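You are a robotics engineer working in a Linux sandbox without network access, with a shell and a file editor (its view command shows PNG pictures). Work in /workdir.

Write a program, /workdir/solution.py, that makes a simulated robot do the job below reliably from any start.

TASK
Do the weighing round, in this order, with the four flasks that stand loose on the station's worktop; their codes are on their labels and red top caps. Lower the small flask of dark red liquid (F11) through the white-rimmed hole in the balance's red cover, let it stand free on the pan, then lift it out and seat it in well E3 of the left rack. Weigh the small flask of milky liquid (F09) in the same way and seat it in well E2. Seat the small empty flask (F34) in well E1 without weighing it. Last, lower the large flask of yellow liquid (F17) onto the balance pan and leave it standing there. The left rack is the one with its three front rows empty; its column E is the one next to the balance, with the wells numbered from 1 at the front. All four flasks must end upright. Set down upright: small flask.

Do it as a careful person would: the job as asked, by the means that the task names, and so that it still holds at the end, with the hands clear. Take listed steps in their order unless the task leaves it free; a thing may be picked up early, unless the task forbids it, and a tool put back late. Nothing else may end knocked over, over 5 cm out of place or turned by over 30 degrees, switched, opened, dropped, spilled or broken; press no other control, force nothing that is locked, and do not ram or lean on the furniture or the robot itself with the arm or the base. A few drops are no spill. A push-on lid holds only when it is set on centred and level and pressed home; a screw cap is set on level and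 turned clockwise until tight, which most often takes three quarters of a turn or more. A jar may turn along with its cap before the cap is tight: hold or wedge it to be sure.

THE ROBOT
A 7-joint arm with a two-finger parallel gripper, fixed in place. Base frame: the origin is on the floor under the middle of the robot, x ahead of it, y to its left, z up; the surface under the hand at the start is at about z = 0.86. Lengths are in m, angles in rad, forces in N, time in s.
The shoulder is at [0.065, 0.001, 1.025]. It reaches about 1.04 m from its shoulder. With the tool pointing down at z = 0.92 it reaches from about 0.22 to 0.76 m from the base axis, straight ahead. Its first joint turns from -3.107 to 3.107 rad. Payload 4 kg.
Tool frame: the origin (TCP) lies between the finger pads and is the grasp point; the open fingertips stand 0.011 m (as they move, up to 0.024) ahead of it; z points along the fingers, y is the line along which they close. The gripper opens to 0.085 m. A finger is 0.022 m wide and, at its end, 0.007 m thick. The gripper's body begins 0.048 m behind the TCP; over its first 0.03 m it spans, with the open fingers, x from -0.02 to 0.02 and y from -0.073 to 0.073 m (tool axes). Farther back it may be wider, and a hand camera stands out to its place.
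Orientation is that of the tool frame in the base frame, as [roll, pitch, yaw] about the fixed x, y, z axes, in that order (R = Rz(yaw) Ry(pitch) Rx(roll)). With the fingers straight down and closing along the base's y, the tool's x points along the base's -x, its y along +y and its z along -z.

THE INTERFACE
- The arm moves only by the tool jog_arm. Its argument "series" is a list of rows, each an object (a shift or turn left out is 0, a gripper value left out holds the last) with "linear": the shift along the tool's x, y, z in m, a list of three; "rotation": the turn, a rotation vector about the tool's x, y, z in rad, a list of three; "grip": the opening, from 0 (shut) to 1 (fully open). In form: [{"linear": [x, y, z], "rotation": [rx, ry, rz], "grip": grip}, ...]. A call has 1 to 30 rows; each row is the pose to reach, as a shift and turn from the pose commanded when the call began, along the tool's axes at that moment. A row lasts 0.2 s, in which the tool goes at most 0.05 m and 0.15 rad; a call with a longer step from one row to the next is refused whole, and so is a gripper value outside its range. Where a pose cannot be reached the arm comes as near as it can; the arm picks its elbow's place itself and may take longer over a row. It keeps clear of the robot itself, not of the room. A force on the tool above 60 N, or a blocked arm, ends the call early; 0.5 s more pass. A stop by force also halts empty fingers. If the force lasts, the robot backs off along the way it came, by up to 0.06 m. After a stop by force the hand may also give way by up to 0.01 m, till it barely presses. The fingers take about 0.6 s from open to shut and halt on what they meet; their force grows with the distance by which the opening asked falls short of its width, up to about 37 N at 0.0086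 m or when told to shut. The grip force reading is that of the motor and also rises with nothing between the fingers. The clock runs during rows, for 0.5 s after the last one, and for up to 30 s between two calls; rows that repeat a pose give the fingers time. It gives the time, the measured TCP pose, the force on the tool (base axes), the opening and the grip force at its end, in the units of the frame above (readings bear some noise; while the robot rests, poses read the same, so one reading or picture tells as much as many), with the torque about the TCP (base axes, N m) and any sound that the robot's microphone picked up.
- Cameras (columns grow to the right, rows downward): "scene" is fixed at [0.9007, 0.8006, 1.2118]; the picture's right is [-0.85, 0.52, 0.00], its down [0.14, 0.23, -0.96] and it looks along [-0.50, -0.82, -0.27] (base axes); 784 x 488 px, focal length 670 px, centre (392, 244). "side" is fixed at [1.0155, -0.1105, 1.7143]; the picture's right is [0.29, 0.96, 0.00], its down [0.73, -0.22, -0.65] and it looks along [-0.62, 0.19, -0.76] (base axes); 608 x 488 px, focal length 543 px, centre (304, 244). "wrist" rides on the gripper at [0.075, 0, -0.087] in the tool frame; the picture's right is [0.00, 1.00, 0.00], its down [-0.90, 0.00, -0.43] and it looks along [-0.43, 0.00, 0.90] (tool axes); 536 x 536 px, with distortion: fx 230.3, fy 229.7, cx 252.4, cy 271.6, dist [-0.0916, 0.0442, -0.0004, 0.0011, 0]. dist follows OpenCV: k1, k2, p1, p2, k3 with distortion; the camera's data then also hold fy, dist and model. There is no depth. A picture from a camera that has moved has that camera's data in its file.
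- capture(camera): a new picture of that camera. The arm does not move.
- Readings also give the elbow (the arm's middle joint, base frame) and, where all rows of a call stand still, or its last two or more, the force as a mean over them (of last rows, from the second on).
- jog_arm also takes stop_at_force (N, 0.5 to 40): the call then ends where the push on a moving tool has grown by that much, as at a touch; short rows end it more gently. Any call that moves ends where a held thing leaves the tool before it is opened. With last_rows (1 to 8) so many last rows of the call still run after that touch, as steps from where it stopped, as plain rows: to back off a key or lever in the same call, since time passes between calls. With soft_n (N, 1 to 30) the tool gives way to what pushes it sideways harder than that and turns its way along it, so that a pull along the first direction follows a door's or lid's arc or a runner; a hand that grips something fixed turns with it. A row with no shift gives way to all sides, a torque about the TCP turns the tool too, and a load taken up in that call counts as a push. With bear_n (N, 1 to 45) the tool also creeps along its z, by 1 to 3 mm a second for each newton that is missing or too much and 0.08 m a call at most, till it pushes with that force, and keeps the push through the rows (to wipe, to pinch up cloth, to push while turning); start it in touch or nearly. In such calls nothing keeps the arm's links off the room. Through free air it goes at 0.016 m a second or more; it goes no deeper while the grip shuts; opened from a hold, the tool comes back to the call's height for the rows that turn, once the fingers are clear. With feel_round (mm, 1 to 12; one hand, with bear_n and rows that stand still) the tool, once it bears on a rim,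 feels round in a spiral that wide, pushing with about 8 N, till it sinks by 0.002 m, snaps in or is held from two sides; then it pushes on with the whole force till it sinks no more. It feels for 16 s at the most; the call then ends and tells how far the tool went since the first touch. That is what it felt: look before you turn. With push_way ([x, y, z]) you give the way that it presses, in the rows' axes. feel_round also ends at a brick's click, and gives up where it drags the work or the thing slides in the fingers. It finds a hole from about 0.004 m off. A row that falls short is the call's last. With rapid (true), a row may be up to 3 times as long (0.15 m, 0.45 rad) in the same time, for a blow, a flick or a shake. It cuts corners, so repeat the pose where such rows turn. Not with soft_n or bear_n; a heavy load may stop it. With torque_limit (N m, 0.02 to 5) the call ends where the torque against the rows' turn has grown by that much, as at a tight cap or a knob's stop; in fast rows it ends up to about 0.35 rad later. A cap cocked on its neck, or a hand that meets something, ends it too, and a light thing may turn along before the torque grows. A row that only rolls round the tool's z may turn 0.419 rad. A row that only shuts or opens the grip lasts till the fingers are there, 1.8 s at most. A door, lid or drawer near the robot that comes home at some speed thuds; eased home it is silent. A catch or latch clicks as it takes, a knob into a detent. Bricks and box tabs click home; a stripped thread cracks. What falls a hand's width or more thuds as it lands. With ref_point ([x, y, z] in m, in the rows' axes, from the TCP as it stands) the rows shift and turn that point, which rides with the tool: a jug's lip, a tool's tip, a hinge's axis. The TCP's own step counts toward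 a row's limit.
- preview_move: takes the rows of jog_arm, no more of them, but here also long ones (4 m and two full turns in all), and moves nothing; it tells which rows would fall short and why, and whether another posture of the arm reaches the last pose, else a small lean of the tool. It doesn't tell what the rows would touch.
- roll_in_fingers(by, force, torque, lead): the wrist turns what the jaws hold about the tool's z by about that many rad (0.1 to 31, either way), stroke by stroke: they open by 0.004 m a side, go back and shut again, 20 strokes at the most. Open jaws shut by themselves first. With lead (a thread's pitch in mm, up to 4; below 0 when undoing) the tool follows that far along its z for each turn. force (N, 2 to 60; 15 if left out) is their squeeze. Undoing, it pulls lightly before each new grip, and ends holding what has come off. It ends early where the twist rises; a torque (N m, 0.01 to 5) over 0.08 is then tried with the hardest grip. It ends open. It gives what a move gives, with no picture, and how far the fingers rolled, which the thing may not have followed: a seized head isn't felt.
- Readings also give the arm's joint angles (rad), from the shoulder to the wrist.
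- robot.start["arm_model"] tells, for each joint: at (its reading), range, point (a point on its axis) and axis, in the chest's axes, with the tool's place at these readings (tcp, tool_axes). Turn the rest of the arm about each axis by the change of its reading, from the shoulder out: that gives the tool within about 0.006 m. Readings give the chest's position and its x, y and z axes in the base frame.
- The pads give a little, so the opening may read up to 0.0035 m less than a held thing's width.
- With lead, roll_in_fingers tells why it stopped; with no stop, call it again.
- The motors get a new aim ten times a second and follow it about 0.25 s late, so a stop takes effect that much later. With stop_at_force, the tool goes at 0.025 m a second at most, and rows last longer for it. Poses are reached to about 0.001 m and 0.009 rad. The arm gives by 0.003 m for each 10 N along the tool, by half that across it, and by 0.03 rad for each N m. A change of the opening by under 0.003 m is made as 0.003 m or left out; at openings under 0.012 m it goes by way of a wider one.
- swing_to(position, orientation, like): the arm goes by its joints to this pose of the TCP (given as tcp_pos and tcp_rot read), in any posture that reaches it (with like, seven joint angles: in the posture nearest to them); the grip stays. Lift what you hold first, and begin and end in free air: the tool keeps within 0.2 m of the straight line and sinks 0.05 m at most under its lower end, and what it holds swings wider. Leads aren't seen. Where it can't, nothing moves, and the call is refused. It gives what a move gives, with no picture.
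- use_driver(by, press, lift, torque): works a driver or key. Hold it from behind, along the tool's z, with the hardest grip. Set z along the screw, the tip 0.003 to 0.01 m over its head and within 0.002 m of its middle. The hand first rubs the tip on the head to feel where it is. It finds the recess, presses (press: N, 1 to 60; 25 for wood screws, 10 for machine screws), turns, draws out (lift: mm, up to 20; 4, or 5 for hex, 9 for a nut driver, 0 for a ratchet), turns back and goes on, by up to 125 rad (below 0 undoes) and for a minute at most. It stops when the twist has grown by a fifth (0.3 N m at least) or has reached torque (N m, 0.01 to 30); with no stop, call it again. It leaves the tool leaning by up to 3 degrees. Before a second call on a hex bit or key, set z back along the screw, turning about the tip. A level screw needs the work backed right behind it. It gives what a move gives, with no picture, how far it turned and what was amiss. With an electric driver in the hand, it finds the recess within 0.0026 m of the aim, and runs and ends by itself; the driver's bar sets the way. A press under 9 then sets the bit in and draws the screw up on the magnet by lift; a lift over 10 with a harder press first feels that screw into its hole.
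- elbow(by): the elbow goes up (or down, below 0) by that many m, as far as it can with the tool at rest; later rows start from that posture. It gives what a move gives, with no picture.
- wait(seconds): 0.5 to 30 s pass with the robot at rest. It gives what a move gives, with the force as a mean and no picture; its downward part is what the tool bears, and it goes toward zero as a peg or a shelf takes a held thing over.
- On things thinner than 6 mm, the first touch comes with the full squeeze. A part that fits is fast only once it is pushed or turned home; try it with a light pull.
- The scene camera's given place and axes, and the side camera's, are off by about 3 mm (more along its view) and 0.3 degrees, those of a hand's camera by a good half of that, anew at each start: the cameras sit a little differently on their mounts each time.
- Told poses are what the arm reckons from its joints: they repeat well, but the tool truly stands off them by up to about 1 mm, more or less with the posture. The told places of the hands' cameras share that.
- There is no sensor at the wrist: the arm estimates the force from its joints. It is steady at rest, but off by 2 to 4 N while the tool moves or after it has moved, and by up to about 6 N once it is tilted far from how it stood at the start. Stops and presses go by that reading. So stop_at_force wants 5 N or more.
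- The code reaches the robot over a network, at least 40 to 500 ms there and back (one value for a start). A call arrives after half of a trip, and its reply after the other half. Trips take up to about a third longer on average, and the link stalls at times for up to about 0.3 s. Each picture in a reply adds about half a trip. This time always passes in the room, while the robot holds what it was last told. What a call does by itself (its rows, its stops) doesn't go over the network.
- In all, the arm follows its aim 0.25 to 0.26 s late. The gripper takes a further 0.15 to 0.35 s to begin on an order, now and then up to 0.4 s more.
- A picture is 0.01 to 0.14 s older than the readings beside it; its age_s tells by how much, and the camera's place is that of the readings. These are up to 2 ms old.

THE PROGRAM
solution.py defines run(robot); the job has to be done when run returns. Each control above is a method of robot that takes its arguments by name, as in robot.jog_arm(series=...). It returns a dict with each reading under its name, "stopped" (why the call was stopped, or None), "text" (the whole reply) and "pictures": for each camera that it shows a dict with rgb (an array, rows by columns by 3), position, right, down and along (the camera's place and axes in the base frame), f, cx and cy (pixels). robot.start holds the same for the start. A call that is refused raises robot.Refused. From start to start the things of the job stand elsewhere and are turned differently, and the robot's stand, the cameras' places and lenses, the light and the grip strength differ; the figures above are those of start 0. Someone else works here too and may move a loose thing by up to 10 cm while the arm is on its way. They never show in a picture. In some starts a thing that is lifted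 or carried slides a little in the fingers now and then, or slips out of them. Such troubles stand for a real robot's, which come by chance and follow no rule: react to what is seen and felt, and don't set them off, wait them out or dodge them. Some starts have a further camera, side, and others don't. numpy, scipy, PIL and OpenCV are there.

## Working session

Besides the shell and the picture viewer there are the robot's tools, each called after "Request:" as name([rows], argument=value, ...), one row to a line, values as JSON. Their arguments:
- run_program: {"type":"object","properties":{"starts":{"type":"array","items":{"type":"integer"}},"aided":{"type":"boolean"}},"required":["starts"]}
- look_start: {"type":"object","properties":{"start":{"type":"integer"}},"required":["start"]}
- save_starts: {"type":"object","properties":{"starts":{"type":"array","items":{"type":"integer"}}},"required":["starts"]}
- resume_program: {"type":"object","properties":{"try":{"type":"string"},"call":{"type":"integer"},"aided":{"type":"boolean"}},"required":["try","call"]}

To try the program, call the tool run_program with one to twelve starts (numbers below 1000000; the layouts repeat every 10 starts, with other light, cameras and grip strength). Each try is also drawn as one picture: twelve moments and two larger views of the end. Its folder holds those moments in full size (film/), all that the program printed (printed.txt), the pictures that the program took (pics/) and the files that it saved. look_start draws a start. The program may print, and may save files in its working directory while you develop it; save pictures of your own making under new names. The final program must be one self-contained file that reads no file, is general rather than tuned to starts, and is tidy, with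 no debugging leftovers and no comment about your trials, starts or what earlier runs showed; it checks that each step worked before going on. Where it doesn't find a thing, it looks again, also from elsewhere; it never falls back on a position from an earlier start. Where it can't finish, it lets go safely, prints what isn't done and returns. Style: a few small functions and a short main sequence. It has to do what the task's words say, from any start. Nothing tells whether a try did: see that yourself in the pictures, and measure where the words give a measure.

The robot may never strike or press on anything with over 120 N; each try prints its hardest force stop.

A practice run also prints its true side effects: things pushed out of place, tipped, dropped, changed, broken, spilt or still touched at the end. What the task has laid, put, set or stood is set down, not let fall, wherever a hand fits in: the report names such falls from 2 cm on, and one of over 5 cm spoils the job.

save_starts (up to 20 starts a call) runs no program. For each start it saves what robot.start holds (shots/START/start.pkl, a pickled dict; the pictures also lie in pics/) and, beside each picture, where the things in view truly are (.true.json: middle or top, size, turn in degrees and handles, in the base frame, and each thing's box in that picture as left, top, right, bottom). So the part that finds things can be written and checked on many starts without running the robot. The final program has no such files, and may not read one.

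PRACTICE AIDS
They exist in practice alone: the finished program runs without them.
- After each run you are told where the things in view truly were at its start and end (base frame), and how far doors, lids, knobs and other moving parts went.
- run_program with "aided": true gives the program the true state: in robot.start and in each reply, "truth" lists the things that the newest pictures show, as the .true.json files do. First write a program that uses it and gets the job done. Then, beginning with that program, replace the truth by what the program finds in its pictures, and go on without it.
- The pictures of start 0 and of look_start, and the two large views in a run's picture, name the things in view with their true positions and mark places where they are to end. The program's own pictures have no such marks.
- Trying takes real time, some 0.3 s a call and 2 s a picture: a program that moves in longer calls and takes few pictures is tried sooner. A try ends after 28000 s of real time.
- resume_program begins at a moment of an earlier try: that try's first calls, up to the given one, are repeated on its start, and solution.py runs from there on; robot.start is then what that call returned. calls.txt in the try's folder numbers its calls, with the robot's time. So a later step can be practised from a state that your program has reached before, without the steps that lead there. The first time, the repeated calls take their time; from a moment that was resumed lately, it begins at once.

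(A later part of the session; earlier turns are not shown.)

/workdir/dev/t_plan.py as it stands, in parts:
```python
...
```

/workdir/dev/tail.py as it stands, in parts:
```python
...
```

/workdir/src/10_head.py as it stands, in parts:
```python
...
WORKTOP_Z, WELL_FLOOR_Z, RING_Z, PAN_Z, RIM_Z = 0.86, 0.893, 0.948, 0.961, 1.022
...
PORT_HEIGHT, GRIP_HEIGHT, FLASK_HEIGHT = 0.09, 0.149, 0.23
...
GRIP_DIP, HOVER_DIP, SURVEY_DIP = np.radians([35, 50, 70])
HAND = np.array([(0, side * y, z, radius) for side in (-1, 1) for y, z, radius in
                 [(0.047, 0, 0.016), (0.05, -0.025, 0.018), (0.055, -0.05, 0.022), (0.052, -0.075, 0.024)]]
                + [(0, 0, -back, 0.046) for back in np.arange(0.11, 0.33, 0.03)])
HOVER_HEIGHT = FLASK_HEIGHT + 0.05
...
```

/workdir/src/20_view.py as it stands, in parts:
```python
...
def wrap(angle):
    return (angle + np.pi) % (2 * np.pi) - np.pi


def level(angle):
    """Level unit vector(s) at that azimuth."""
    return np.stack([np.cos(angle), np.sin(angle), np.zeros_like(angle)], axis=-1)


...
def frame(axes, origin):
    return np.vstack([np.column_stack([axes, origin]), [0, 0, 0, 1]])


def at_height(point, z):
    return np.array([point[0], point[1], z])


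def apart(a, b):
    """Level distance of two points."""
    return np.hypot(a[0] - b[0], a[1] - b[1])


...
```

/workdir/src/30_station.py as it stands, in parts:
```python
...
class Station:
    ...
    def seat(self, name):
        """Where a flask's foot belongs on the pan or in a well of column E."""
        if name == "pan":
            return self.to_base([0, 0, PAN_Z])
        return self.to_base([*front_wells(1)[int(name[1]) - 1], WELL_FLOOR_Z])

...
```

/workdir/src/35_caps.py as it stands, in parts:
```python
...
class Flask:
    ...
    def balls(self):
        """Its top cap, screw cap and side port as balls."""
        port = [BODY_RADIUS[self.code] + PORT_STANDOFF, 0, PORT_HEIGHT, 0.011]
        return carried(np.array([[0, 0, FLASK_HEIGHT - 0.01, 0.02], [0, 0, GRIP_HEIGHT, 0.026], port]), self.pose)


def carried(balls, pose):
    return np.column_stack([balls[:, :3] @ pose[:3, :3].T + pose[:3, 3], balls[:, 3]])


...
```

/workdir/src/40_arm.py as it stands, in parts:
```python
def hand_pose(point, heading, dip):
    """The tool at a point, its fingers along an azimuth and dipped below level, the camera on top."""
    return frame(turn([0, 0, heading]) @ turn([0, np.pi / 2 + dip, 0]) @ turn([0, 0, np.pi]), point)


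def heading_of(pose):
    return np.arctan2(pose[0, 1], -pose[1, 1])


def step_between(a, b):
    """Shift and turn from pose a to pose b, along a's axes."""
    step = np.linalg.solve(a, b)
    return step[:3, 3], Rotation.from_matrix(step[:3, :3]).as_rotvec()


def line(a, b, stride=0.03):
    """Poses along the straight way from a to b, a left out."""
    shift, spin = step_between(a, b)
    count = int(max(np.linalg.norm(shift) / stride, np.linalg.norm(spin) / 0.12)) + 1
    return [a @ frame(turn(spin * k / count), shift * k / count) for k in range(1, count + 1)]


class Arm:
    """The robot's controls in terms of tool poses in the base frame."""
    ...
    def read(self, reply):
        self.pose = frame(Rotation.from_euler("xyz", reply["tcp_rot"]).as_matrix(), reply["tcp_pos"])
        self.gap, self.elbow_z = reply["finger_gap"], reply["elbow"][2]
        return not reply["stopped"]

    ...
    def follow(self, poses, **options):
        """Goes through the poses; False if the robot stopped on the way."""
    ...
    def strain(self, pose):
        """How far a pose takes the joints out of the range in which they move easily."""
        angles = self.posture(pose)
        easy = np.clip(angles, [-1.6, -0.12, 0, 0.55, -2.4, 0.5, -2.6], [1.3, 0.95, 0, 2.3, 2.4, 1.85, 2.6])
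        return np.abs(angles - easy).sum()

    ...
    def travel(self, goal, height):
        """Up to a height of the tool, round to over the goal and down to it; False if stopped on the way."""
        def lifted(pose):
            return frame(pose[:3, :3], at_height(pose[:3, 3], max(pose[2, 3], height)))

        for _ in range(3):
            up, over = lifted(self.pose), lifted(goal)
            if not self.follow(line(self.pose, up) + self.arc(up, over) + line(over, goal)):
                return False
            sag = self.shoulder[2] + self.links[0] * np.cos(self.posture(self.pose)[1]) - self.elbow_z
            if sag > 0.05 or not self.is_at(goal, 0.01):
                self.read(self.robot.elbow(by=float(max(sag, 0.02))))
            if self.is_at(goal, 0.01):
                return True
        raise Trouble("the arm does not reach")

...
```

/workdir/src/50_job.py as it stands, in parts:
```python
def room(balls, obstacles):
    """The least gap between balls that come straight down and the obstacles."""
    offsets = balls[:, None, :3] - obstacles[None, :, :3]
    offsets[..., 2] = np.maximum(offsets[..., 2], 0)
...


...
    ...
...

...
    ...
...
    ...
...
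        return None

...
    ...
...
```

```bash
    return np.min(np.linalg.norm(offsets, axis=-1) - balls[:, None, 3] - obstacles[None, :, 3], initial=1.0)


class Hold:
    """A flask between the fingers, followed by the code on its cap."""

    def __init__(self, arm, flask, cap):
        self.arm, self.code, self.came_from = arm, flask.code, flask.foot
        self.flask_in_cap = np.linalg.solve(frame(cap.axes, cap.top), flask.pose)
        self.cap_in_tool = np.linalg.solve(arm.pose, frame(cap.axes, cap.top))

    def flask(self, tool):
        return Flask(self.code, tool @ self.cap_in_tool @ self.flask_in_cap)

    def tool_for(self, foot, heading):
        """The tool pose that holds the flask upright with its foot at a point."""
        usual = hand_pose(np.zeros(3), heading, GRIP_DIP)
        flask = self.flask(usual)
        righting = Rotation.align_vectors([0, 0, 1], flask.pose[:3, 2])[0].as_matrix()
        return frame(righting @ usual[:3, :3], foot - righting @ flask.foot)

    def check(self):
        """Sees how the flask hangs now."""
        if self.arm.gap < 0.02:
            raise Slipped
        view = self.arm.look()
        guess = self.arm.pose @ self.cap_in_tool
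        cap = fit_cap(view, Cap(self.code, guess[:3, 3], guess[:3, :3]), may_lean=True)
        for sunk in np.arange(0, 0.06, 0.008):
            if cap.match < 0.95:
                others = spot_caps(view, guess[:3, 3] - [0, 0, sunk], 0.03, [self.code])
                cap = max([cap] + [fit_cap(view, other, may_lean=True) for other in others], key=lambda c: c.match)
        if cap.match > SURE_MATCH:
            self.cap_in_tool = np.linalg.solve(self.arm.pose, frame(cap.axes, cap.top))
        return self.flask(self.arm.pose)


class Bench:
    """What is known of the station and its flasks, and the handling of them."""

    def __init__(self, arm):
        self.arm, self.station, self.hold = arm, None, None
        self.flasks, self.fresh = {}, set()

    def look_from(self, pose):
        if not self.arm.is_at(pose, 0.005) and not self.arm.travel(pose, WELL_FLOOR_Z + HOVER_HEIGHT):
            raise Trouble("something is in the arm's way")
        return self.arm.look()

    def find_station(self):
        arm, views = self.arm, []
        arm.follow(line(arm.pose, frame(arm.pose[:3, :3], at_height(arm.pose[:3, 3], WORKTOP_Z + 0.35))))
        if not arm.swing(arm.survey_pose(-0.7)):
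            raise Trouble("something is in the arm's way")
        for bearings, aside in (((-0.7, 0.0, 0.7), 0.0), ((1.2, -1.3), 0.06), ((-0.35, 0.35), -0.06)):
            surveys = [self.look_from(arm.survey_pose(bearing)) for bearing in bearings]
            views += surveys
            self.station, _, share = fit_station(views, rough_station(views))
            if share < 0.25:
                continue
            for name in ("E2", "pan"):
                point = at_height(self.station.seat(name), RIM_Z + 0.14) + aside * level(self.station.yaw + np.pi / 2)
                views.append(self.look_from(hand_pose(point, self.best_heading(point), HOVER_DIP)))
            self.station, arm.mount, share = fit_station(views, self.station)
            if share > 0.5:
                for view in surveys:
                    self.note_flasks(view)
                return
        raise Trouble("the balance and the left rack were not found")

    def note_flasks(self, view):
        """Enters the flasks that a picture shows standing on the worktop."""
        top = WORKTOP_Z + FLASK_HEIGHT
        for cap in spot_caps(view, at_height(view.position, top), view.position[2] - top):
            cap.top = view.position + (cap.top - view.position) * (top - view.position[2]) / (cap.top[2] - view.position[2])
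            if self.station.on_worktop(cap.top):
                self.enter(standing_flask(view, cap, WORKTOP_Z))

    def enter(self, flask):
        self.flasks = {code: other for code, other in self.flasks.items() if apart(other.foot, flask.foot) > 0.04}
        self.flasks[flask.code] = flask
        self.fresh = self.fresh & set(self.flasks) | {flask.code}
        return flask

    def survey(self, code):
        """Looks over the worktop until a flask and its neighbours have been seen where they are now."""
        def wanted():
            if code not in self.fresh:
                return [code]
            return [other for other in BODY_RADIUS if other not in self.fresh and (
                other not in self.flasks or (self.flasks[other].foot[2] == WORKTOP_Z
                                             and apart(self.flasks[other].foot, self.flasks[code].foot) < 0.35))]

        spare, tried = [0.35, 1.05, 0.7, 0.0, -0.35, -0.7, -1.05, -1.5, 1.3], set()
        while wanted() and spare:
            known = [other for other in wanted() if other in self.flasks and other not in tried]
            tried.update(known[:1])
            x, y, _ = self.flasks[known[0]].foot - self.arm.shoulder if known else level(spare.pop(0))
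            self.note_flasks(self.look_from(self.arm.survey_pose(np.clip(np.arctan2(y, x), -1.6, 1.3))))
        if code not in self.fresh:
            raise Trouble(f"{code} is not standing on the worktop")
        return self.flasks[code]

    def best_heading(self, grip_point, code=None, carry_z=LOW_CARRY_Z):
        """The azimuth that leaves the hand, and a held flask's side port, most room and suits the arm."""
        flasks = np.reshape([flask.balls() for flask in self.flasks.values() if flask.code != code], (-1, 4))
        obstacles = np.vstack([flasks, self.station.obstacles()])
        x, y, _ = grip_point - self.arm.shoulder

        def cost(heading):
            pose = hand_pose(grip_point, heading, GRIP_DIP)
            above = [hand_pose(at_height(grip_point, carry_z + GRIP_HEIGHT), heading, GRIP_DIP),
                     hand_pose(grip_point + [0, 0, HOVER_HEIGHT - GRIP_HEIGHT], heading, HOVER_DIP)]
            tight = max(0, 0.045 - room(carried(HAND, pose), obstacles)) ** 2
            if self.hold:
                tight += 3 * max(0, 0.02 - room(self.hold.flask(pose).balls()[2:], flasks)) ** 2
            return (2000 * tight + 10 * sum(map(self.arm.strain, [pose] + above))
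                    + 0.2 * abs(wrap(heading - np.arctan2(y, x))) + 0.1 * abs(wrap(heading - heading_of(self.arm.pose))))

        heading = min(np.radians(np.arange(-180, 180, 5)), key=cost)
        if room(carried(HAND, hand_pose(grip_point, heading, GRIP_DIP)), obstacles) < 0:
            raise Trouble("there is no room for the hand")
        return heading

    def see_below(self, view, code, foot):
        """The flask, if the picture shows it standing near that place."""
        caps = [cap for cap in spot_caps(view, foot + [0, 0, FLASK_HEIGHT], 0.04) if cap.code == code]
        if caps and abs(caps[0].top[2] - foot[2] - FLASK_HEIGHT) < 0.012:
            return self.enter(standing_flask(view, caps[0], foot[2]))
        self.fresh.clear()
        return None

    def let_go(self, floor):
        """Opens the hand, lifts it straight off the flask and looks back down."""
        arm = self.arm
        if arm.gap < 0.08:
            arm.grip(1)
        self.hold = None
        point = at_height(arm.pose[:3, 3], max(floor + HOVER_HEIGHT, arm.pose[2, 3]))
        up = frame(arm.pose[:3, :3], point)
        if not arm.follow(line(arm.pose, up) + line(up, hand_pose(point, heading_of(up), HOVER_DIP))):
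            raise Trouble("the hand is caught")
        return arm.look()

    def take(self, flask, carry_z):
        """Grips a standing flask by its screw cap; False if it is not there any more."""
        arm, code, floor = self.arm, flask.code, flask.foot[2]
        heading = self.best_heading(flask.foot + [0, 0, GRIP_HEIGHT], code, carry_z)
        seen = self.see_below(self.look_from(hand_pose(flask.foot + [0, 0, HOVER_HEIGHT], heading, HOVER_DIP)), code, flask.foot)
        if seen is None or apart(seen.foot, flask.foot) > 0.012:
            self.fresh.clear()
            return False
        over, around = (hand_pose(seen.foot + [0, 0, z], heading, GRIP_DIP) for z in (FLASK_HEIGHT + 0.035, GRIP_HEIGHT))
        clear = arm.follow(line(arm.pose, over)) and arm.follow(line(arm.pose, around, 0.01), stop_at_force=10)
        for _ in range(3):
            view = arm.look()
            caps = spot_caps(view, seen.foot + [0, 0, FLASK_HEIGHT], 0.01, [code]) if clear else []
            if not caps or apart(caps[0].top, seen.foot) > 0.012:
                break
            seen.pose[:2, 3] = caps[0].top[:2]
            around = hand_pose(seen.foot + [0, 0, GRIP_HEIGHT], heading, GRIP_DIP)
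            if not arm.is_at(around, 0.0025):
                clear = arm.follow(line(arm.pose, around))
                continue
            hold = Hold(arm, seen, fit_cap(view, caps[0], may_lean=True))
            arm.grip(0)
            if not 0.038 < arm.gap < 0.048:
                break
            self.hold = hold
            return True
        self.let_go(floor)
        self.fresh.clear()
        return False

    def set_down(self, seat, carry_z):
        """Carries the held flask over a seat and lowers it until it stands."""
        arm, hold = self.arm, self.hold
        heading = self.best_heading(seat + [0, 0, GRIP_HEIGHT], hold.code, carry_z)
        over = seat + [0, 0, LOW_CARRY_Z - PAN_Z]
        if not arm.travel(hold.tool_for(over, heading), hold.tool_for(at_height(seat, carry_z), heading)[2, 3]):
            hold.check()
            raise Trouble("something is in the flask's way")
        flask, stops = hold.check(), 0
        for _ in range(10):
            height = flask.foot[2] - seat[2]
            lean = np.linalg.norm(flask.pose[:2, 2])
            if height < 0.003 and lean < 0.03 and apart(flask.foot, seat) < 0.005:
                return
            if stops == 2:
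                arm.follow(line(arm.pose, hold.tool_for(over, heading), 0.01))
                stops = 0
            elif apart(flask.foot, seat) > 0.003 or lean > 0.02:
                arm.follow(line(arm.pose, hold.tool_for(seat + [0, 0, max(height, 0.006)], heading), 0.005))
            else:
                near, home = (hold.tool_for(seat + [0, 0, z], heading) for z in (min(height, 0.008), -0.002))
                stops += not arm.follow(line(arm.pose, near, 0.01) + line(near, home, 0.0013), stop_at_force=6)
            flask = hold.check()
        raise Trouble(f"{hold.code} does not go down")

    def bring(self, code, name):
        """Stands a flask in a seat, wherever it is now, and sees that it is there."""
        seat, flask = self.station.seat(name), self.flasks.get(code)
        for _ in range(6):
            if flask is None or flask.foot[2] == WORKTOP_Z:
                flask = self.survey(code)
            carry_z = HIGH_CARRY_Z if flask.foot[2] == WORKTOP_Z else LOW_CARRY_Z
            if not self.take(flask, carry_z):
                flask = self.flasks.get(code)
                continue
            self.fresh.clear()
            try:
                self.set_down(seat, carry_z)
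                flask = self.see_below(self.let_go(seat[2]), code, seat)
            except Slipped:
                print(f"{code} slipped out of the fingers")
                flask = self.find_slipped(code, [flask.foot, seat])
            if flask and flask.foot[2] == seat[2] and apart(flask.foot, seat) < 0.043 - BODY_RADIUS[code]:
                return
        raise Trouble(f"{code} could not be brought to its place")

    def find_slipped(self, code, places):
        """Looks for a flask that left the fingers over one of these places."""
        place = min(places, key=lambda place: apart(place, self.arm.pose[:3, 3]))
        return self.see_below(self.let_go(place[2]), code, place)

    def withdraw(self):
        """Puts back whatever the hand still holds and takes the hand away from the station."""
        if self.hold:
            floor = self.hold.came_from[2]
            with suppress(Slipped):
                self.set_down(self.hold.came_from, HIGH_CARRY_Z if floor == WORKTOP_Z else LOW_CARRY_Z)
            self.let_go(floor)
        x, y, _ = self.arm.wrist(self.arm.pose)
        self.arm.travel(self.arm.survey_pose(np.arctan2(y, x)), WELL_FLOOR_Z + HOVER_HEIGHT)


def run(robot):
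    steps = [("F11", "pan"), ("F11", "E3"), ("F09", "pan"), ("F09", "E2"), ("F34", "E1"), ("F17", "pan")]
    bench = Bench(Arm(robot))
    try:
        bench.find_station()
        while steps:
            bench.bring(*steps[0])
            if steps.pop(0)[1] == "pan":
                bench.arm.wait(1.0)
    except (Trouble, robot.Refused) as trouble:
        print(f"Stopped: {trouble}. Not done: " + ", ".join(f"{code} to {seat}" for code, seat in steps))
    try:
        bench.withdraw()
    except (Trouble, robot.Refused) as trouble:
        print(f"The hand could not be withdrawn: {trouble}")
E
sed -i 's/^from dataclasses import dataclass/from contextlib import suppress\nfrom dataclasses import dataclass/' src/10_head.py
cat > dev/tail.py <<'E'


import time as _time
_run = run
np.set_printoptions(precision=4, suppress=True, linewidth=200)
_SKIP = ('stopped', 'text', 't', 'tcp_pos', 'tcp_rot', 'force', 'ft_torque', 'finger_gap', 'grip_force', 'joint angles', 'elbow', 'chest position', 'chest axes', 'truth', 'pictures', "joints allow a turn about the tool's z of", 'mean force')
_LOG = []
def _say(*a): _LOG.append(' '.join(map(str, a)))
class _Proxy:
    def __init__(s, r): s.r = r; s.start = r.start; s.Refused = r.Refused; s.n = 0; s.tcp = r.start['tcp_pos']
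    def __getattr__(s, name):
        def call(**kw):
            t = _time.time(); l = getattr(s.r, name)(**kw); s.n += 1; w = '#%d %s w%.0f' % (s.n, name, _time.time() - t)
            if name == 'capture':
                tr = l.get('truth') or []
                _say(w, l['pictures'][kw['camera']]['position'], [(x['name'][:5], x['centre'], x['yaw'], x['tilt'], x['foot_top_z']) for x in tr if 'tilt' in x and apart(x['centre'], s.tcp) < 0.04 and x['name'] != 'airlock'])
            else:
                s.tcp = l['tcp_pos']
                _say(w, len(kw.get('series', [])), 't', l['t'], l['tcp_pos'], 'F', l['force'], 'gap', l['finger_gap'], l['grip_force'], 'q', np.round(l['joint angles'], 1), 'el', np.round(l['elbow'], 2), l['stopped'] or '', {k: v for k, v in l.items() if k not in _SKIP and not k.startswith('stopped')} or '')
            return l
        return call
def _spy(owner, name, show):
    f = getattr(owner, name) if owner else globals()[name]
    def g(*a, **k):
        r = f(*a, **k); _say('   ', name, show(a, r)); return r
    setattr(owner, name, g) if owner else globals().__setitem__(name, g)
def _fl(f): return None if f is None else '%s %s yaw %.0f lean %s' % (f.code, f.foot, np.degrees(wrap(np.arctan2(f.pose[1, 0], f.pose[0, 0]) + np.pi / 2)), np.degrees(f.pose[:2, 2]).round(1))
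_spy(None, 'fit_station', lambda a, r: (np.array([r[0].x, r[0].y, r[0].yaw]), r[1], round(float(r[2]), 2)))
_spy(None, 'spot_caps', lambda a, r: ' '.join('%s %s %.3f' % (c.code, c.top, c.match) for c in r))
_spy(Hold, 'check', lambda a, r: _fl(r) + ' in tool %s' % (a[0].cap_in_tool[:3, 3] * 1000).round(1))
_spy(Bench, 'see_below', lambda a, r: _fl(r))
_spy(Bench, 'best_heading', lambda a, r: round(float(np.degrees(r))))
_spy(Bench, 'take', lambda a, r: r)
_spy(Bench, 'bring', lambda a, r: '======== done %s %s' % a[1:])
def run(robot):
    t = _time.time()
    try: _run(_Proxy(robot))
    finally:
        open('log.txt', 'w').write('\n'.join(_LOG) + '\n'); print('wall', _time.strftime('%H:%M:%S', _time.gmtime(t)), round(_time.time() - t))
E
cat > build.sh <<'E'
#!/bin/bash
cd /workdir; cat src/*.py > clean.py
if [ "$1" = clean ]; then cp clean.py solution.py; else cat clean.py dev/tail.py $2 > solution.py; fi
python3 -c "import solution" && wc -l solution.py
E
chmod +x build.sh; ./build.sh
cat > dev/t_plan.py <<'E'
import pickle,time,sys
sys.path.insert(0,'.')
from clean import *
class R: start=pickle.load(open('shots/0/start.pkl','rb'))
arm=Arm(R); b=Bench(arm); arm.pose=arm.survey_pose(0.); print(arm.links,arm.shoulder,arm.tool_in_camera.round(3),arm.posture(arm.pose).round(2))
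rng=np.random.default_rng(0); rows=[]
for it in range(int(sys.argv[1])):
    b.station=[Station(.7,-.01,0),Station(.75,.04,0),Station(.75,-.06,0),Station(.8,-.01,0),Station(.487,-.502,-np.pi/4),Station(.5,.49,np.pi/4)][it%6]; b.flasks={}
    for c,(lo,hi) in dict(F11=(-.1,.1),F09=(-.25,-.1),F34=(.25,.42),F17=(.1,.25)).items():
        while True:
            p=b.station.to_base([rng.uniform(-.46,-.28),rng.uniform(lo-.07,hi+.07),.86])
            if all(apart(p,f.foot)>.085 for f in b.flasks.values()):break
        b.flasks[c]=Flask(c,frame(np.eye(3),p))
    todo=[('F11',b.flasks['F11'].foot,HIGH_CARRY_Z),('F09',b.flasks['F09'].foot,HIGH_CARRY_Z),('F34',b.flasks['F34'].foot,HIGH_CARRY_Z),('F34',b.station.seat('E1'),HIGH_CARRY_Z),('F17',b.flasks['F17'].foot,HIGH_CARRY_Z)]
    if it<6: todo+=[('x',b.station.seat('pan'),HIGH_CARRY_Z),('x',b.station.seat('E3'),LOW_CARRY_Z)]
    for c,foot,cz in todo:
        g=foot+[0,0,GRIP_HEIGHT]
        try: h=b.best_heading(g,c,cz)
        except Trouble: print(it,c,g.round(2),'NO ROOM',[f.foot.round(2) for f in b.flasks.values()]); b.flasks.pop(c,None); continue
        b.flasks.pop(c,None)
        ob=np.vstack([f.balls() for f in b.flasks.values()]+[b.station.obstacles()])
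        P=[hand_pose(g,h,GRIP_DIP),hand_pose(at_height(g,cz+GRIP_HEIGHT),h,GRIP_DIP),hand_pose(foot+[0,0,HOVER_HEIGHT],h,HOVER_DIP)]
        r=room(carried(HAND,P[0]),ob); s=sum(map(arm.strain,P))
        if r<0.012 or s>0.05: print(it,c,g.round(2),round(np.degrees(h)),'room %.3f strain %.2f'%(r,s),[arm.posture(p).round(2).tolist() for p in P])
E
time python3 dev/t_plan.py 60
```

```text
778 solution.py
[0.42081249 0.31438437 0.30950008] [0.06  0.    1.025] [[ 0.001  1.    -0.    -0.001]
 [-0.903  0.001 -0.429  0.031]
 [-0.429  0.001  0.903  0.11 ]
 [ 0.     0.     0.     1.   ]] [ 0.   -0.03  0.    1.09 -0.    1.74  0.  ]
1 F11 [0.39 0.19 1.01] 105 room 0.015 strain 0.12 [[-0.14, 0.43, 0.0, 1.92, -0.87, 1.4, 2.42], [-0.14, 0.2, 0.0, 1.25, -0.96, 1.97, 1.71], [-0.01, 0.17, 0.0, 1.6, -0.67, 1.59, 1.91]]
1 F17 [0.3  0.11 1.01] 90 room 0.230 strain 0.24 [[-0.56, 0.21, 0.0, 2.28, -0.79, 1.38, 2.59], [-0.56, -0.08, 0.0, 1.56, -0.92, 2.08, 1.83], [-0.38, -0.13, 0.0, 1.91, -0.64, 1.64, 1.99]]
1 x [0.77 0.33 1.04] 5 room 0.054 strain 0.08 [[0.6, 0.69, 0.0, 1.31, 1.06, 0.47, -1.32], [0.6, 0.6, 0.0, 0.93, 0.59, 0.8, -0.74], [0.55, 0.79, 0.0, 0.49, 0.31, 1.23, -0.47]]
3 x [ 0.8  -0.01  1.11] 15 room 0.072 strain 0.10 [[-0.15, 0.51, 0.0, 1.4, -0.85, 0.45, 1.04], [-0.15, 0.48, 0.0, 0.84, -0.42, 0.94, 0.5], [-0.11, 0.67, 0.0, 0.49, -0.24, 1.32, 0.35]]
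3 x [0.82 0.28 1.04] 5 room 0.054 strain 0.43 [[0.47, 0.73, 0.0, 1.24, 0.91, 0.4, -1.1], [0.47, 0.66, 0.0, 0.83, 0.45, 0.78, -0.56], [0.44, 0.92, 0.0, 0.22, 0.23, 1.34, -0.33]]
4 F17 [ 0.34 -0.06  1.01] 50 room 0.192 strain 0.13 [[-1.14, 0.21, 0.0, 2.28, -0.87, 1.32, 2.54], [-1.14, -0.09, 0.0, 1.56, -0.94, 1.98, 1.75], [-0.94, -0.12, 0.0, 1.9, -0.67, 1.56, 1.89]]
5 F11 [0.11 0.26 1.01] 145 room 0.081 strain 0.24 [[0.41, 0.21, 0.0, 2.29, -0.79, 1.37, 2.59], [0.41, -0.09, 0.0, 1.56, -0.92, 2.07, 1.82], [0.6, -0.13, 0.0, 1.91, -0.65, 1.64, 1.98]]
6 F11 [ 0.28 -0.16  1.01] -100 room 0.061 strain 0.18 [[0.32, 0.21, 0.0, 2.28, 0.83, 1.35, -2.56], [0.32, -0.08, 0.0, 1.55, 0.93, 2.03, -1.79], [0.13, -0.12, 0.0, 1.9, 0.66, 1.6, -1.94]]
6 F34 [0.26 0.35 1.01] 140 room 0.014 strain 0.15 [[0.45, 0.49, 0.0, 1.81, -0.85, 1.44, 2.39], [0.45, 0.29, 0.0, 1.13, -0.96, 2.0, 1.7], [0.57, 0.25, 0.0, 1.5, -0.66, 1.63, 1.92]]
8 F34 [0.43 0.27 1.01] NO ROOM [array([0.43, 0.27, 0.86]), array([0.39, 0.2 , 0.86])]
10 F11 [ 0.25 -0.09  1.01] 50 room 0.100 strain 0.49 [[-1.47, 0.23, 0.0, 2.26, -0.63, 1.47, 2.69], [-1.47, -0.06, 0.0, 1.54, -0.85, 2.25, 2.0], [-1.32, -0.13, 0.0, 1.91, -0.56, 1.78, 2.19]]
11 F11 [0.3  0.16 1.01] 95 room 0.097 strain 0.12 [[-0.33, 0.21, 0.0, 2.28, -0.88, 1.31, 2.53], [-0.33, -0.08, 0.0, 1.56, -0.95, 1.97, 1.74], [-0.14, -0.11, 0.0, 1.9, -0.68, 1.55, 1.88]]
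11 F34 [0.14 0.39 1.01] 115 room 0.016 strain 0.13 [[0.71, 0.14, 0.0, 2.38, -1.38, 0.93, 2.37], [0.71, -0.17, 0.0, 1.63, -0.92, 1.41, 1.32], [0.91, -0.11, 0.0, 1.89, -0.69, 1.1, 1.34]]
12 F17 [0.29 0.09 1.01] 90 room 0.190 strain 0.31 [[-0.62, 0.21, 0.0, 2.28, -0.74, 1.41, 2.62], [-0.62, -0.08, 0.0, 1.55, -0.9, 2.13, 1.88], [-0.45, -0.13, 0.0, 1.91, -0.62, 1.69, 2.05]]
14 F11 [ 0.34 -0.09  1.01] 40 room 0.055 strain 0.10 [[-1.24, 0.19, 0.0, 2.31, -0.92, 1.28, 2.52], [-1.24, -0.11, 0.0, 1.58, -0.95, 1.93, 1.7], [-1.03, -0.13, 0.0, 1.91, -0.69, 1.51, 1.83]]
16 F11 [ 0.13 -0.21  1.01] -145 room 0.042 strain 0.44 [[-0.23, 0.22, 0.0, 2.26, 0.66, 1.45, -2.66], [-0.23, -0.06, 0.0, 1.54, 0.87, 2.21, -1.96], [-0.39, -0.13, 0.0, 1.91, 0.58, 1.75, -2.15]]
16 F09 [ 0.08 -0.28  1.01] -150 room 0.058 strain 0.17 [[-0.57, 0.22, 0.0, 2.27, 0.84, 1.34, -2.55], [-0.57, -0.07, 0.0, 1.55, 0.94, 2.02, -1.78], [-0.75, -0.11, 0.0, 1.89, 0.66, 1.59, -1.93]]
17 F34 [-0.1   0.57  1.01] 170 room 0.145 strain 0.43 [[1.41, 0.68, 0.0, 1.45, -1.04, 1.25, 2.04], [1.41, 0.59, 0.0, 0.66, -0.98, 1.74, 1.3], [1.51, 0.55, 0.0, 1.04, -0.7, 1.48, 1.5]]
18 F11 [0.29 0.11 1.01] 95 room 0.077 strain 0.26 [[-0.51, 0.23, 0.0, 2.26, -0.76, 1.4, 2.6], [-0.51, -0.06, 0.0, 1.54, -0.91, 2.11, 1.86], [-0.33, -0.11, 0.0, 1.9, -0.63, 1.67, 2.03]]
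20 F17 [0.29 0.19 1.01] 100 room 0.230 strain 0.08 [[-0.2, 0.21, 0.0, 2.27, -0.92, 1.29, 2.51], [-0.2, -0.08, 0.0, 1.55, -0.95, 1.93, 1.71], [-0.01, -0.1, 0.0, 1.88, -0.69, 1.52, 1.85]]
22 F11 [ 0.22 -0.13  1.01] -115 room 0.070 strain 0.51 [[0.35, 0.23, 0.0, 2.25, 0.62, 1.47, -2.69], [0.35, -0.06, 0.0, 1.53, 0.84, 2.25, -2.01], [0.2, -0.13, 0.0, 1.91, 0.56, 1.79, -2.2]]
23 F11 [0.29 0.07 1.01] 85 room 0.080 strain 0.35 [[-0.72, 0.2, 0.0, 2.29, -0.73, 1.41, 2.63], [-0.72, -0.09, 0.0, 1.57, -0.9, 2.14, 1.89], [-0.55, -0.15, 0.0, 1.92, -0.62, 1.69, 2.06]]
23 F34 [0.07 0.39 1.01] NO ROOM [array([0.07, 0.39, 0.86]), array([0.17, 0.34, 0.86])]
24 F11 [ 0.37 -0.02  1.01] -65 room 0.016 strain 0.07 [[0.8, 0.23, 0.0, 2.25, 0.92, 1.29, -2.5], [0.8, -0.06, 0.0, 1.54, 0.95, 1.92, -1.71], [0.61, -0.08, 0.0, 1.87, 0.69, 1.52, -1.84]]
24 F09 [ 0.33 -0.1   1.01] 40 room 0.173 strain 0.11 [[-1.29, 0.2, 0.0, 2.29, -0.89, 1.31, 2.53], [-1.29, -0.09, 0.0, 1.56, -0.95, 1.96, 1.73], [-1.09, -0.12, 0.0, 1.9, -0.68, 1.55, 1.87]]
24 F34 [0.26 0.35 1.01] NO ROOM [array([0.26, 0.35, 0.86]), array([0.28, 0.25, 0.86])]
25 F09 [ 0.32 -0.    1.01] 65 room 0.219 strain 0.22 [[-0.98, 0.21, 0.0, 2.28, -0.8, 1.37, 2.58], [-0.98, -0.08, 0.0, 1.56, -0.92, 2.06, 1.82], [-0.79, -0.13, 0.0, 1.91, -0.65, 1.63, 1.98]]
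27 F11 [0.47 0.09 1.01] -55 room 0.002 strain 0.00 [[0.85, 0.42, 0.0, 1.93, 0.97, 1.3, -2.35], [0.85, 0.2, 0.0, 1.25, 0.97, 1.83, -1.61], [0.71, 0.19, 0.0, 1.58, 0.7, 1.48, -1.77]]
28 F09 [ 0.1  -0.28  1.01] -145 room 0.164 strain 0.16 [[-0.49, 0.21, 0.0, 2.28, 0.85, 1.34, -2.55], [-0.49, -0.08, 0.0, 1.56, 0.94, 2.01, -1.77], [-0.68, -0.12, 0.0, 1.9, 0.67, 1.58, -1.92]]
30 F34 [0.33 0.3  1.01] -20 room 0.027 strain 0.48 [[1.5, 0.41, 0.0, 1.95, 0.95, 1.32, -2.37], [1.5, 0.19, 0.0, 1.27, 0.97, 1.86, -1.64], [1.36, 0.17, 0.0, 1.6, 0.69, 1.51, -1.81]]
33 F34 [0.47 0.27 1.01] 105 room 0.009 strain 0.00 [[0.06, 0.56, 0.0, 1.67, -0.97, 1.35, 2.23], [0.06, 0.4, 0.0, 0.97, -0.99, 1.85, 1.52], [0.17, 0.37, 0.0, 1.33, -0.7, 1.53, 1.72]]
34 F11 [ 0.17 -0.26  1.01] -125 room 0.038 strain 0.18 [[-0.22, 0.17, 0.0, 2.33, 0.91, 1.29, -2.53], [-0.22, -0.13, 0.0, 1.6, 0.95, 1.95, -1.72], [-0.43, -0.15, 0.0, 1.93, 0.68, 1.53, -1.84]]
35 F11 [0.26 0.28 1.01] 130 room 0.033 strain 0.16 [[0.23, 0.39, 0.0, 2.0, -0.83, 1.41, 2.47], [0.23, 0.15, 0.0, 1.32, -0.94, 2.01, 1.76], [0.37, 0.11, 0.0, 1.67, -0.65, 1.61, 1.96]]
35 F09 [0.31 0.08 1.01] -45 room 0.117 strain 0.20 [[1.29, 0.2, 0.0, 2.3, 0.83, 1.35, -2.57], [1.29, -0.1, 0.0, 1.57, 0.93, 2.04, -1.79], [1.1, -0.14, 0.0, 1.92, 0.66, 1.6, -1.94]]
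35 F34 [-0.11  0.45  1.01] 150 room 0.032 strain 0.48 [[1.41, 0.3, 0.0, 2.14, -1.38, 0.89, 2.26], [1.41, 0.03, 0.0, 1.44, -0.91, 1.33, 1.28], [1.56, 0.1, 0.0, 1.68, -0.69, 1.08, 1.31]]
36 F09 [ 0.31 -0.04  1.01] 55 room 0.084 strain 0.26 [[-1.17, 0.2, 0.0, 2.3, -0.79, 1.37, 2.6], [-1.17, -0.1, 0.0, 1.57, -0.92, 2.08, 1.83], [-0.98, -0.15, 0.0, 1.92, -0.64, 1.64, 1.99]]
36 F17 [0.26 0.11 1.01] 100 room 0.205 strain 0.38 [[-0.51, 0.22, 0.0, 2.26, -0.7, 1.43, 2.64], [-0.51, -0.07, 0.0, 1.54, -0.88, 2.18, 1.92], [-0.34, -0.13, 0.0, 1.91, -0.6, 1.72, 2.11]]
37 F17 [0.3  0.08 1.01] -50 room 0.245 strain 0.25 [[1.28, 0.22, 0.0, 2.27, 0.77, 1.39, -2.6], [1.28, -0.08, 0.0, 1.55, 0.91, 2.1, -1.85], [1.1, -0.12, 0.0, 1.91, 0.64, 1.66, -2.02]]
38 F17 [0.3  0.07 1.01] -50 room 0.243 strain 0.25 [[1.27, 0.21, 0.0, 2.28, 0.78, 1.38, -2.6], [1.27, -0.08, 0.0, 1.56, 0.92, 2.09, -1.84], [1.09, -0.13, 0.0, 1.91, 0.64, 1.65, -2.01]]
40 F17 [ 0.32 -0.13  1.01] 35 room 0.168 strain 0.12 [[-1.39, 0.21, 0.0, 2.28, -0.88, 1.32, 2.54], [-1.39, -0.08, 0.0, 1.56, -0.95, 1.97, 1.74], [-1.2, -0.11, 0.0, 1.89, -0.68, 1.56, 1.89]]
41 F11 [0.1  0.3  1.01] 140 room 0.074 strain 0.09 [[0.52, 0.18, 0.0, 2.32, -0.94, 1.27, 2.51], [0.52, -0.11, 0.0, 1.58, -0.96, 1.91, 1.69], [0.73, -0.13, 0.0, 1.91, -0.69, 1.5, 1.81]]
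41 F34 [-0.13  0.55  1.01] 175 room 0.085 strain 0.55 [[1.45, 0.68, 0.0, 1.44, -1.02, 1.29, 2.06], [1.45, 0.59, 0.0, 0.66, -0.99, 1.78, 1.32], [1.55, 0.55, 0.0, 1.05, -0.7, 1.51, 1.53]]
42 F11 [0.27 0.02 1.01] -70 room 0.143 strain 0.49 [[1.12, 0.22, 0.0, 2.26, 0.63, 1.47, -2.69], [1.12, -0.06, 0.0, 1.54, 0.85, 2.24, -1.99], [0.96, -0.13, 0.0, 1.91, 0.57, 1.78, -2.19]]
42 F34 [0.42 0.35 1.01] -25 room 0.005 strain 0.00 [[1.3, 0.56, 0.0, 1.67, 0.99, 1.32, -2.21], [1.3, 0.4, 0.0, 0.97, 0.99, 1.82, -1.5], [1.18, 0.38, 0.0, 1.32, 0.7, 1.51, -1.69]]
43 F11 [0.43 0.17 1.01] -35 room 0.003 strain 0.00 [[1.1, 0.35, 0.0, 2.05, 1.05, 1.21, -2.35], [1.1, 0.1, 0.0, 1.37, 0.97, 1.74, -1.57], [0.94, 0.11, 0.0, 1.67, 0.71, 1.4, -1.7]]
43 F17 [0.34 0.12 1.01] 80 room 0.197 strain 0.08 [[-0.52, 0.19, 0.0, 2.31, -0.93, 1.28, 2.51], [-0.52, -0.11, 0.0, 1.58, -0.96, 1.91, 1.69], [-0.32, -0.13, 0.0, 1.91, -0.69, 1.5, 1.82]]
44 F34 [0.39 0.29 1.01] -35 room 0.008 strain 0.09 [[1.29, 0.54, 0.0, 1.72, 0.9, 1.41, -2.31], [1.29, 0.36, 0.0, 1.03, 0.98, 1.94, -1.61], [1.18, 0.32, 0.0, 1.4, 0.68, 1.59, -1.83]]
46 F11 [ 0.3  -0.17  1.01] 25 room 0.085 strain 0.10 [[-1.53, 0.2, 0.0, 2.3, -0.9, 1.3, 2.53], [-1.53, -0.1, 0.0, 1.57, -0.95, 1.95, 1.72], [-1.33, -0.12, 0.0, 1.9, -0.68, 1.53, 1.85]]
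46 F34 [ 0.4  -0.08  1.01] 50 room 0.002 strain 0.01 [[-0.99, 0.3, 0.0, 2.15, -0.96, 1.28, 2.44], [-0.99, 0.03, 0.0, 1.45, -0.96, 1.86, 1.66], [-0.82, 0.02, 0.0, 1.77, -0.69, 1.48, 1.81]]
46 F17 [ 0.35 -0.01  1.01] -60 room 0.297 strain 0.12 [[0.92, 0.19, 0.0, 2.31, 0.9, 1.3, -2.53], [0.92, -0.1, 0.0, 1.58, 0.95, 1.95, -1.72], [0.72, -0.13, 0.0, 1.91, 0.68, 1.53, -1.85]]
48 F11 [0.35 0.05 1.01] 70 room 0.053 strain 0.09 [[-0.74, 0.21, 0.0, 2.27, -0.91, 1.3, 2.52], [-0.74, -0.08, 0.0, 1.55, -0.95, 1.94, 1.72], [-0.54, -0.1, 0.0, 1.88, -0.68, 1.53, 1.86]]
49 F11 [0.4  0.   1.01] -65 room 0.006 strain 0.05 [[0.78, 0.3, 0.0, 2.14, 0.93, 1.31, -2.46], [0.78, 0.03, 0.0, 1.44, 0.96, 1.9, -1.69], [0.61, 0.02, 0.0, 1.78, 0.69, 1.51, -1.85]]
49 F09 [ 0.3  -0.03  1.01] 60 room 0.173 strain 0.30 [[-1.12, 0.2, 0.0, 2.3, -0.76, 1.39, 2.61], [-1.12, -0.1, 0.0, 1.57, -0.91, 2.11, 1.86], [-0.94, -0.15, 0.0, 1.92, -0.63, 1.67, 2.02]]
50 F11 [0.32 0.1  1.01] 80 room 0.055 strain 0.17 [[-0.6, 0.18, 0.0, 2.32, -0.88, 1.31, 2.54], [-0.6, -0.11, 0.0, 1.58, -0.95, 1.97, 1.74], [-0.4, -0.14, 0.0, 1.92, -0.68, 1.55, 1.87]]
51 F11 [0.38 0.14 1.01] -30 room 0.010 strain 0.00 [[1.19, 0.22, 0.0, 2.26, 1.07, 1.18, -2.43], [1.19, -0.07, 0.0, 1.54, 0.97, 1.74, -1.58], [1.0, -0.06, 0.0, 1.85, 0.71, 1.37, -1.68]]
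51 F17 [0.37 0.02 1.01] 60 room 0.228 strain 0.05 [[-0.83, 0.18, 0.0, 2.32, -0.97, 1.25, 2.5], [-0.83, -0.11, 0.0, 1.58, -0.96, 1.88, 1.67], [-0.62, -0.13, 0.0, 1.91, -0.7, 1.47, 1.78]]
52 F11 [ 0.28 -0.17  1.01] 25 room 0.108 strain 0.18 [[-1.61, 0.21, 0.0, 2.29, -0.85, 1.34, 2.55], [-1.61, -0.09, 0.0, 1.56, -0.94, 2.01, 1.77], [-1.42, -0.12, 0.0, 1.9, -0.67, 1.59, 1.92]]
53 F34 [-0.01  0.46  1.01] NO ROOM [array([-0.01,  0.46,  0.86]), array([0.02, 0.37, 0.86])]
54 F11 [ 0.4  -0.07  1.01] -90 room 0.033 strain 0.19 [[0.49, 0.4, 0.0, 1.97, 0.82, 1.43, -2.48], [0.49, 0.17, 0.0, 1.3, 0.94, 2.04, -1.77], [0.36, 0.12, 0.0, 1.66, 0.65, 1.63, -1.98]]
54 F34 [0.37 0.22 1.01] -30 room 0.003 strain 0.03 [[1.31, 0.35, 0.0, 2.06, 0.97, 1.28, -2.4], [1.31, 0.1, 0.0, 1.37, 0.96, 1.84, -1.64], [1.16, 0.09, 0.0, 1.7, 0.7, 1.48, -1.79]]
54 F17 [0.32 0.14 1.01] 85 room 0.159 strain 0.11 [[-0.45, 0.18, 0.0, 2.32, -0.93, 1.28, 2.52], [-0.45, -0.11, 0.0, 1.59, -0.96, 1.92, 1.7], [-0.24, -0.14, 0.0, 1.91, -0.69, 1.51, 1.82]]
55 F11 [ 0.35 -0.05  1.01] 50 room 0.050 strain 0.11 [[-1.11, 0.2, 0.0, 2.29, -0.89, 1.31, 2.53], [-1.11, -0.09, 0.0, 1.57, -0.95, 1.96, 1.73], [-0.91, -0.12, 0.0, 1.9, -0.68, 1.54, 1.87]]
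55 F17 [0.32 0.11 1.01] 85 room 0.209 strain 0.14 [[-0.53, 0.21, 0.0, 2.29, -0.87, 1.32, 2.54], [-0.53, -0.09, 0.0, 1.56, -0.94, 1.99, 1.75], [-0.34, -0.12, 0.0, 1.9, -0.67, 1.56, 1.89]]
56 F17 [0.33 0.07 1.01] -45 room 0.222 strain 0.17 [[1.23, 0.19, 0.0, 2.31, 0.87, 1.32, -2.55], [1.23, -0.11, 0.0, 1.58, 0.94, 1.99, -1.75], [1.03, -0.14, 0.0, 1.92, 0.67, 1.57, -1.89]]
58 F11 [ 0.19 -0.17  1.01] 50 room 0.041 strain 0.82 [[-1.66, 0.37, 0.0, 2.03, -0.49, 1.6, 2.74], [-1.66, 0.12, 0.0, 1.35, -0.75, 2.38, 2.16], [-1.56, 0.03, 0.0, 1.76, -0.46, 1.88, 2.41]]
58 F17 [ 0.26 -0.1   1.01] 45 room 0.220 strain 0.43 [[-1.5, 0.21, 0.0, 2.28, -0.68, 1.44, 2.66], [-1.5, -0.08, 0.0, 1.55, -0.87, 2.2, 1.94], [-1.33, -0.14, 0.0, 1.92, -0.59, 1.74, 2.13]]
real	0m10.396s
user	0m10.059s
sys	0m0.094s
```

```bash
cd /workdir; python3 - <<'E'
a=open('src/40_arm.py').read()
a=a.replace('''[-1.6, -0.12, 0, 0.55, -2.4, 0.5, -2.6], [1.3, 0.95, 0, 2.3, 2.4, 1.85, 2.6])
        return np.abs(angles - easy).sum()''','''[-1.7, -0.1, 0, 0.7, -2.3, 0.6, -2.6], [1.2, 0.9, 0, 2.25, 2.3, 1.85, 2.6])
        return np.sum(((angles - easy) / [0.2, 0.1, 1, 0.12, 0.2, 0.2, 0.15]) ** 2)''')
open('src/40_arm.py','w').write(a)
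j=open('src/50_job.py').read()
old=j[j.index("            above = [hand_pose(at_height(grip_point, carry_z"):j.index("        heading = min(np.radians")]
j=j.replace(old,'''            poses = [pose, hand_pose(at_height(grip_point, carry_z + GRIP_HEIGHT), heading, GRIP_DIP)]
            gap = room(carried(HAND, pose), obstacles)
            tight = 2000 * max(0, 0.045 - gap) ** 2 + 3000 * max(0, 0.006 - gap)
            if self.hold:
                tight += 6000 * max(0, 0.02 - room(self.hold.flask(pose).balls()[2:], flasks)) ** 2
            else:
                poses.append(hand_pose(grip_point + [0, 0, HOVER_HEIGHT - GRIP_HEIGHT], heading, HOVER_DIP))
            detour = 0.2 * abs(wrap(heading - np.arctan2(y, x))) + 0.1 * abs(wrap(heading - heading_of(self.arm.pose)))
            return tight + sum(map(self.arm.strain, poses)) + detour

''')
j=j.replace('''            for name in ("E2", "pan"):
                point = at_height(self.station.seat(name), RIM_Z + 0.14) + aside * level(self.station.yaw + np.pi / 2)
                views.append(self.look_from(hand_pose(point, self.best_heading(point), HOVER_DIP)))
''','''            for name in ("E1", "pan"):
                below = at_height(self.station.seat(name), WELL_FLOOR_Z) + aside * level(self.station.yaw + np.pi / 2)
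                heading = self.best_heading(below + [0, 0, GRIP_HEIGHT + 0.05])
                views.append(self.look_from(hand_pose(below + [0, 0, HOVER_HEIGHT], heading, HOVER_DIP)))
''')
j=j.replace('''        point = at_height(arm.pose[:3, 3], max(floor + HOVER_HEIGHT, arm.pose[2, 3]))
        up = frame(arm.pose[:3, :3], point)
        if not arm.follow(line(arm.pose, up) + line(up, hand_pose(point, heading_of(up), HOVER_DIP))):
''','''        if not arm.follow(line(arm.pose, lifted(arm.pose, floor + HOVER_HEIGHT))):
''').replace("frame(arm.pose[:3, :3], at_height(arm.pose[:3, 3], WORKTOP_Z + 0.35))","lifted(arm.pose, WORKTOP_Z + 0.35)")
j=j.replace('''                self.set_down(seat, carry_z)
                flask = self.see_below(self.let_go(seat[2]), code, seat)
''','''                stood = self.set_down(seat, carry_z)
                flask = self.see_below(self.let_go(seat[2]), code, seat)
                if flask:
                    flask.pose[:3, :3] = stood.pose[:3, :3]
''').replace('''apart(flask.foot, seat) < 0.005:
                return
''','''apart(flask.foot, seat) < 0.005:
                return flask
''')
open('src/50_job.py','w').write(j)
a=open('src/40_arm.py').read()
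a=a.replace('''        def lifted(pose):
            return frame(pose[:3, :3], at_height(pose[:3, 3], max(pose[2, 3], height)))

''','').replace("lifted(self.pose), lifted(goal)","lifted(self.pose, height), lifted(goal, height)").replace('''def step_between''','''def lifted(pose, height):
    return frame(pose[:3, :3], at_height(pose[:3, 3], max(pose[2, 3], height)))


def step_between''')
open('src/40_arm.py','w').write(a)
E
cat > dev/ex2.py <<'E'
def _run(robot):
    b = Bench(Arm(robot)); b.find_station(); arm = b.arm
    for p, h in [((0.27, 0.02), -70), ((0.27, -0.06), 60), ((0.28, 0.09), 90)]:
        for z in (1.17, 1.297):
            try: arm.travel(hand_pose(np.r_[p, z], np.radians(h), GRIP_DIP), 1.17)
            except Trouble as e: _say(e)
        arm.travel(hand_pose([0.7, 0, 1.21], np.sign(h) * 0.4, GRIP_DIP), 1.297)
    print(robot.r.preview_move(series=[dict(linear=[0, 0, -0.3])]))
E
./build.sh dev dev/ex2.py; sed -i 's/if r<0.012 or s>0.05/if r<0.005 or s>5/' dev/t_plan.py; python3 dev/t_plan.py 60 | cut -c1-200
```

```text
790 solution.py
[0.42081249 0.31438437 0.30950008] [0.06  0.    1.025] [[ 0.001  1.    -0.    -0.001]
 [-0.903  0.001 -0.429  0.031]
 [-0.429  0.001  0.903  0.11 ]
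 [ 0.     0.     0.     1.   ]] [ 0.   -0.03  0.    1.09 -0.    1.74  0.  ]
3 x [0.82 0.28 1.04] 25 room 0.045 strain 11.64 [[0.32, 0.7, 0.0, 1.29, -0.46, 0.22, 0.52], [0.32, 0.62, 0.0, 0.9, -0.16, 0.67, 0.19], [0.33, 0.86, 0.0, 0.36, -0.07, 1.23, 0.11]]
23 F34 [0.07 0.39 1.01] -150 room 0.001 strain 23.88 [[1.15, 0.76, 0.0, 1.29, -0.53, 1.91, 2.56], [1.15, 0.76, 0.0, 0.34, -1.16, 2.59, 1.65], [1.21, 0.52, 0.0, 1.08, -0.48, 2.06, 2.35]]
24 F34 [0.26 0.35 1.01] -40 room 0.035 strain 13.47 [[1.57, 0.64, 0.0, 1.52, 0.69, 1.68, -2.44], [1.57, 0.52, 0.0, 0.78, 0.99, 2.29, -1.75], [1.48, 0.41, 0.0, 1.27, 0.58, 1.85, -2.12]]
41 F34 [-0.13  0.55  1.01] 170 room 0.073 strain 6.32 [[1.45, 0.64, 0.0, 1.53, -1.07, 1.2, 2.06], [1.45, 0.51, 0.0, 0.79, -0.97, 1.68, 1.32], [1.56, 0.5, 0.0, 1.12, -0.7, 1.43, 1.48]]
53 F34 [-0.01  0.46  1.01] -165 room 0.004 strain 7.64 [[1.25, 0.72, 0.0, 1.36, -0.76, 1.68, 2.32], [1.25, 0.68, 0.0, 0.5, -1.09, 2.26, 1.54], [1.34, 0.53, 0.0, 1.08, -0.63, 1.85, 1.99]]
58 F11 [ 0.19 -0.17  1.01] 35 room 0.046 strain 6.04 [[-1.81, 0.29, 0.0, 2.16, -0.57, 1.52, 2.7], [-1.81, 0.02, 0.0, 1.46, -0.81, 2.3, 2.06], [-1.68, -0.06, 0.0, 1.84, -0.52, 1.82, 2.28]]
```

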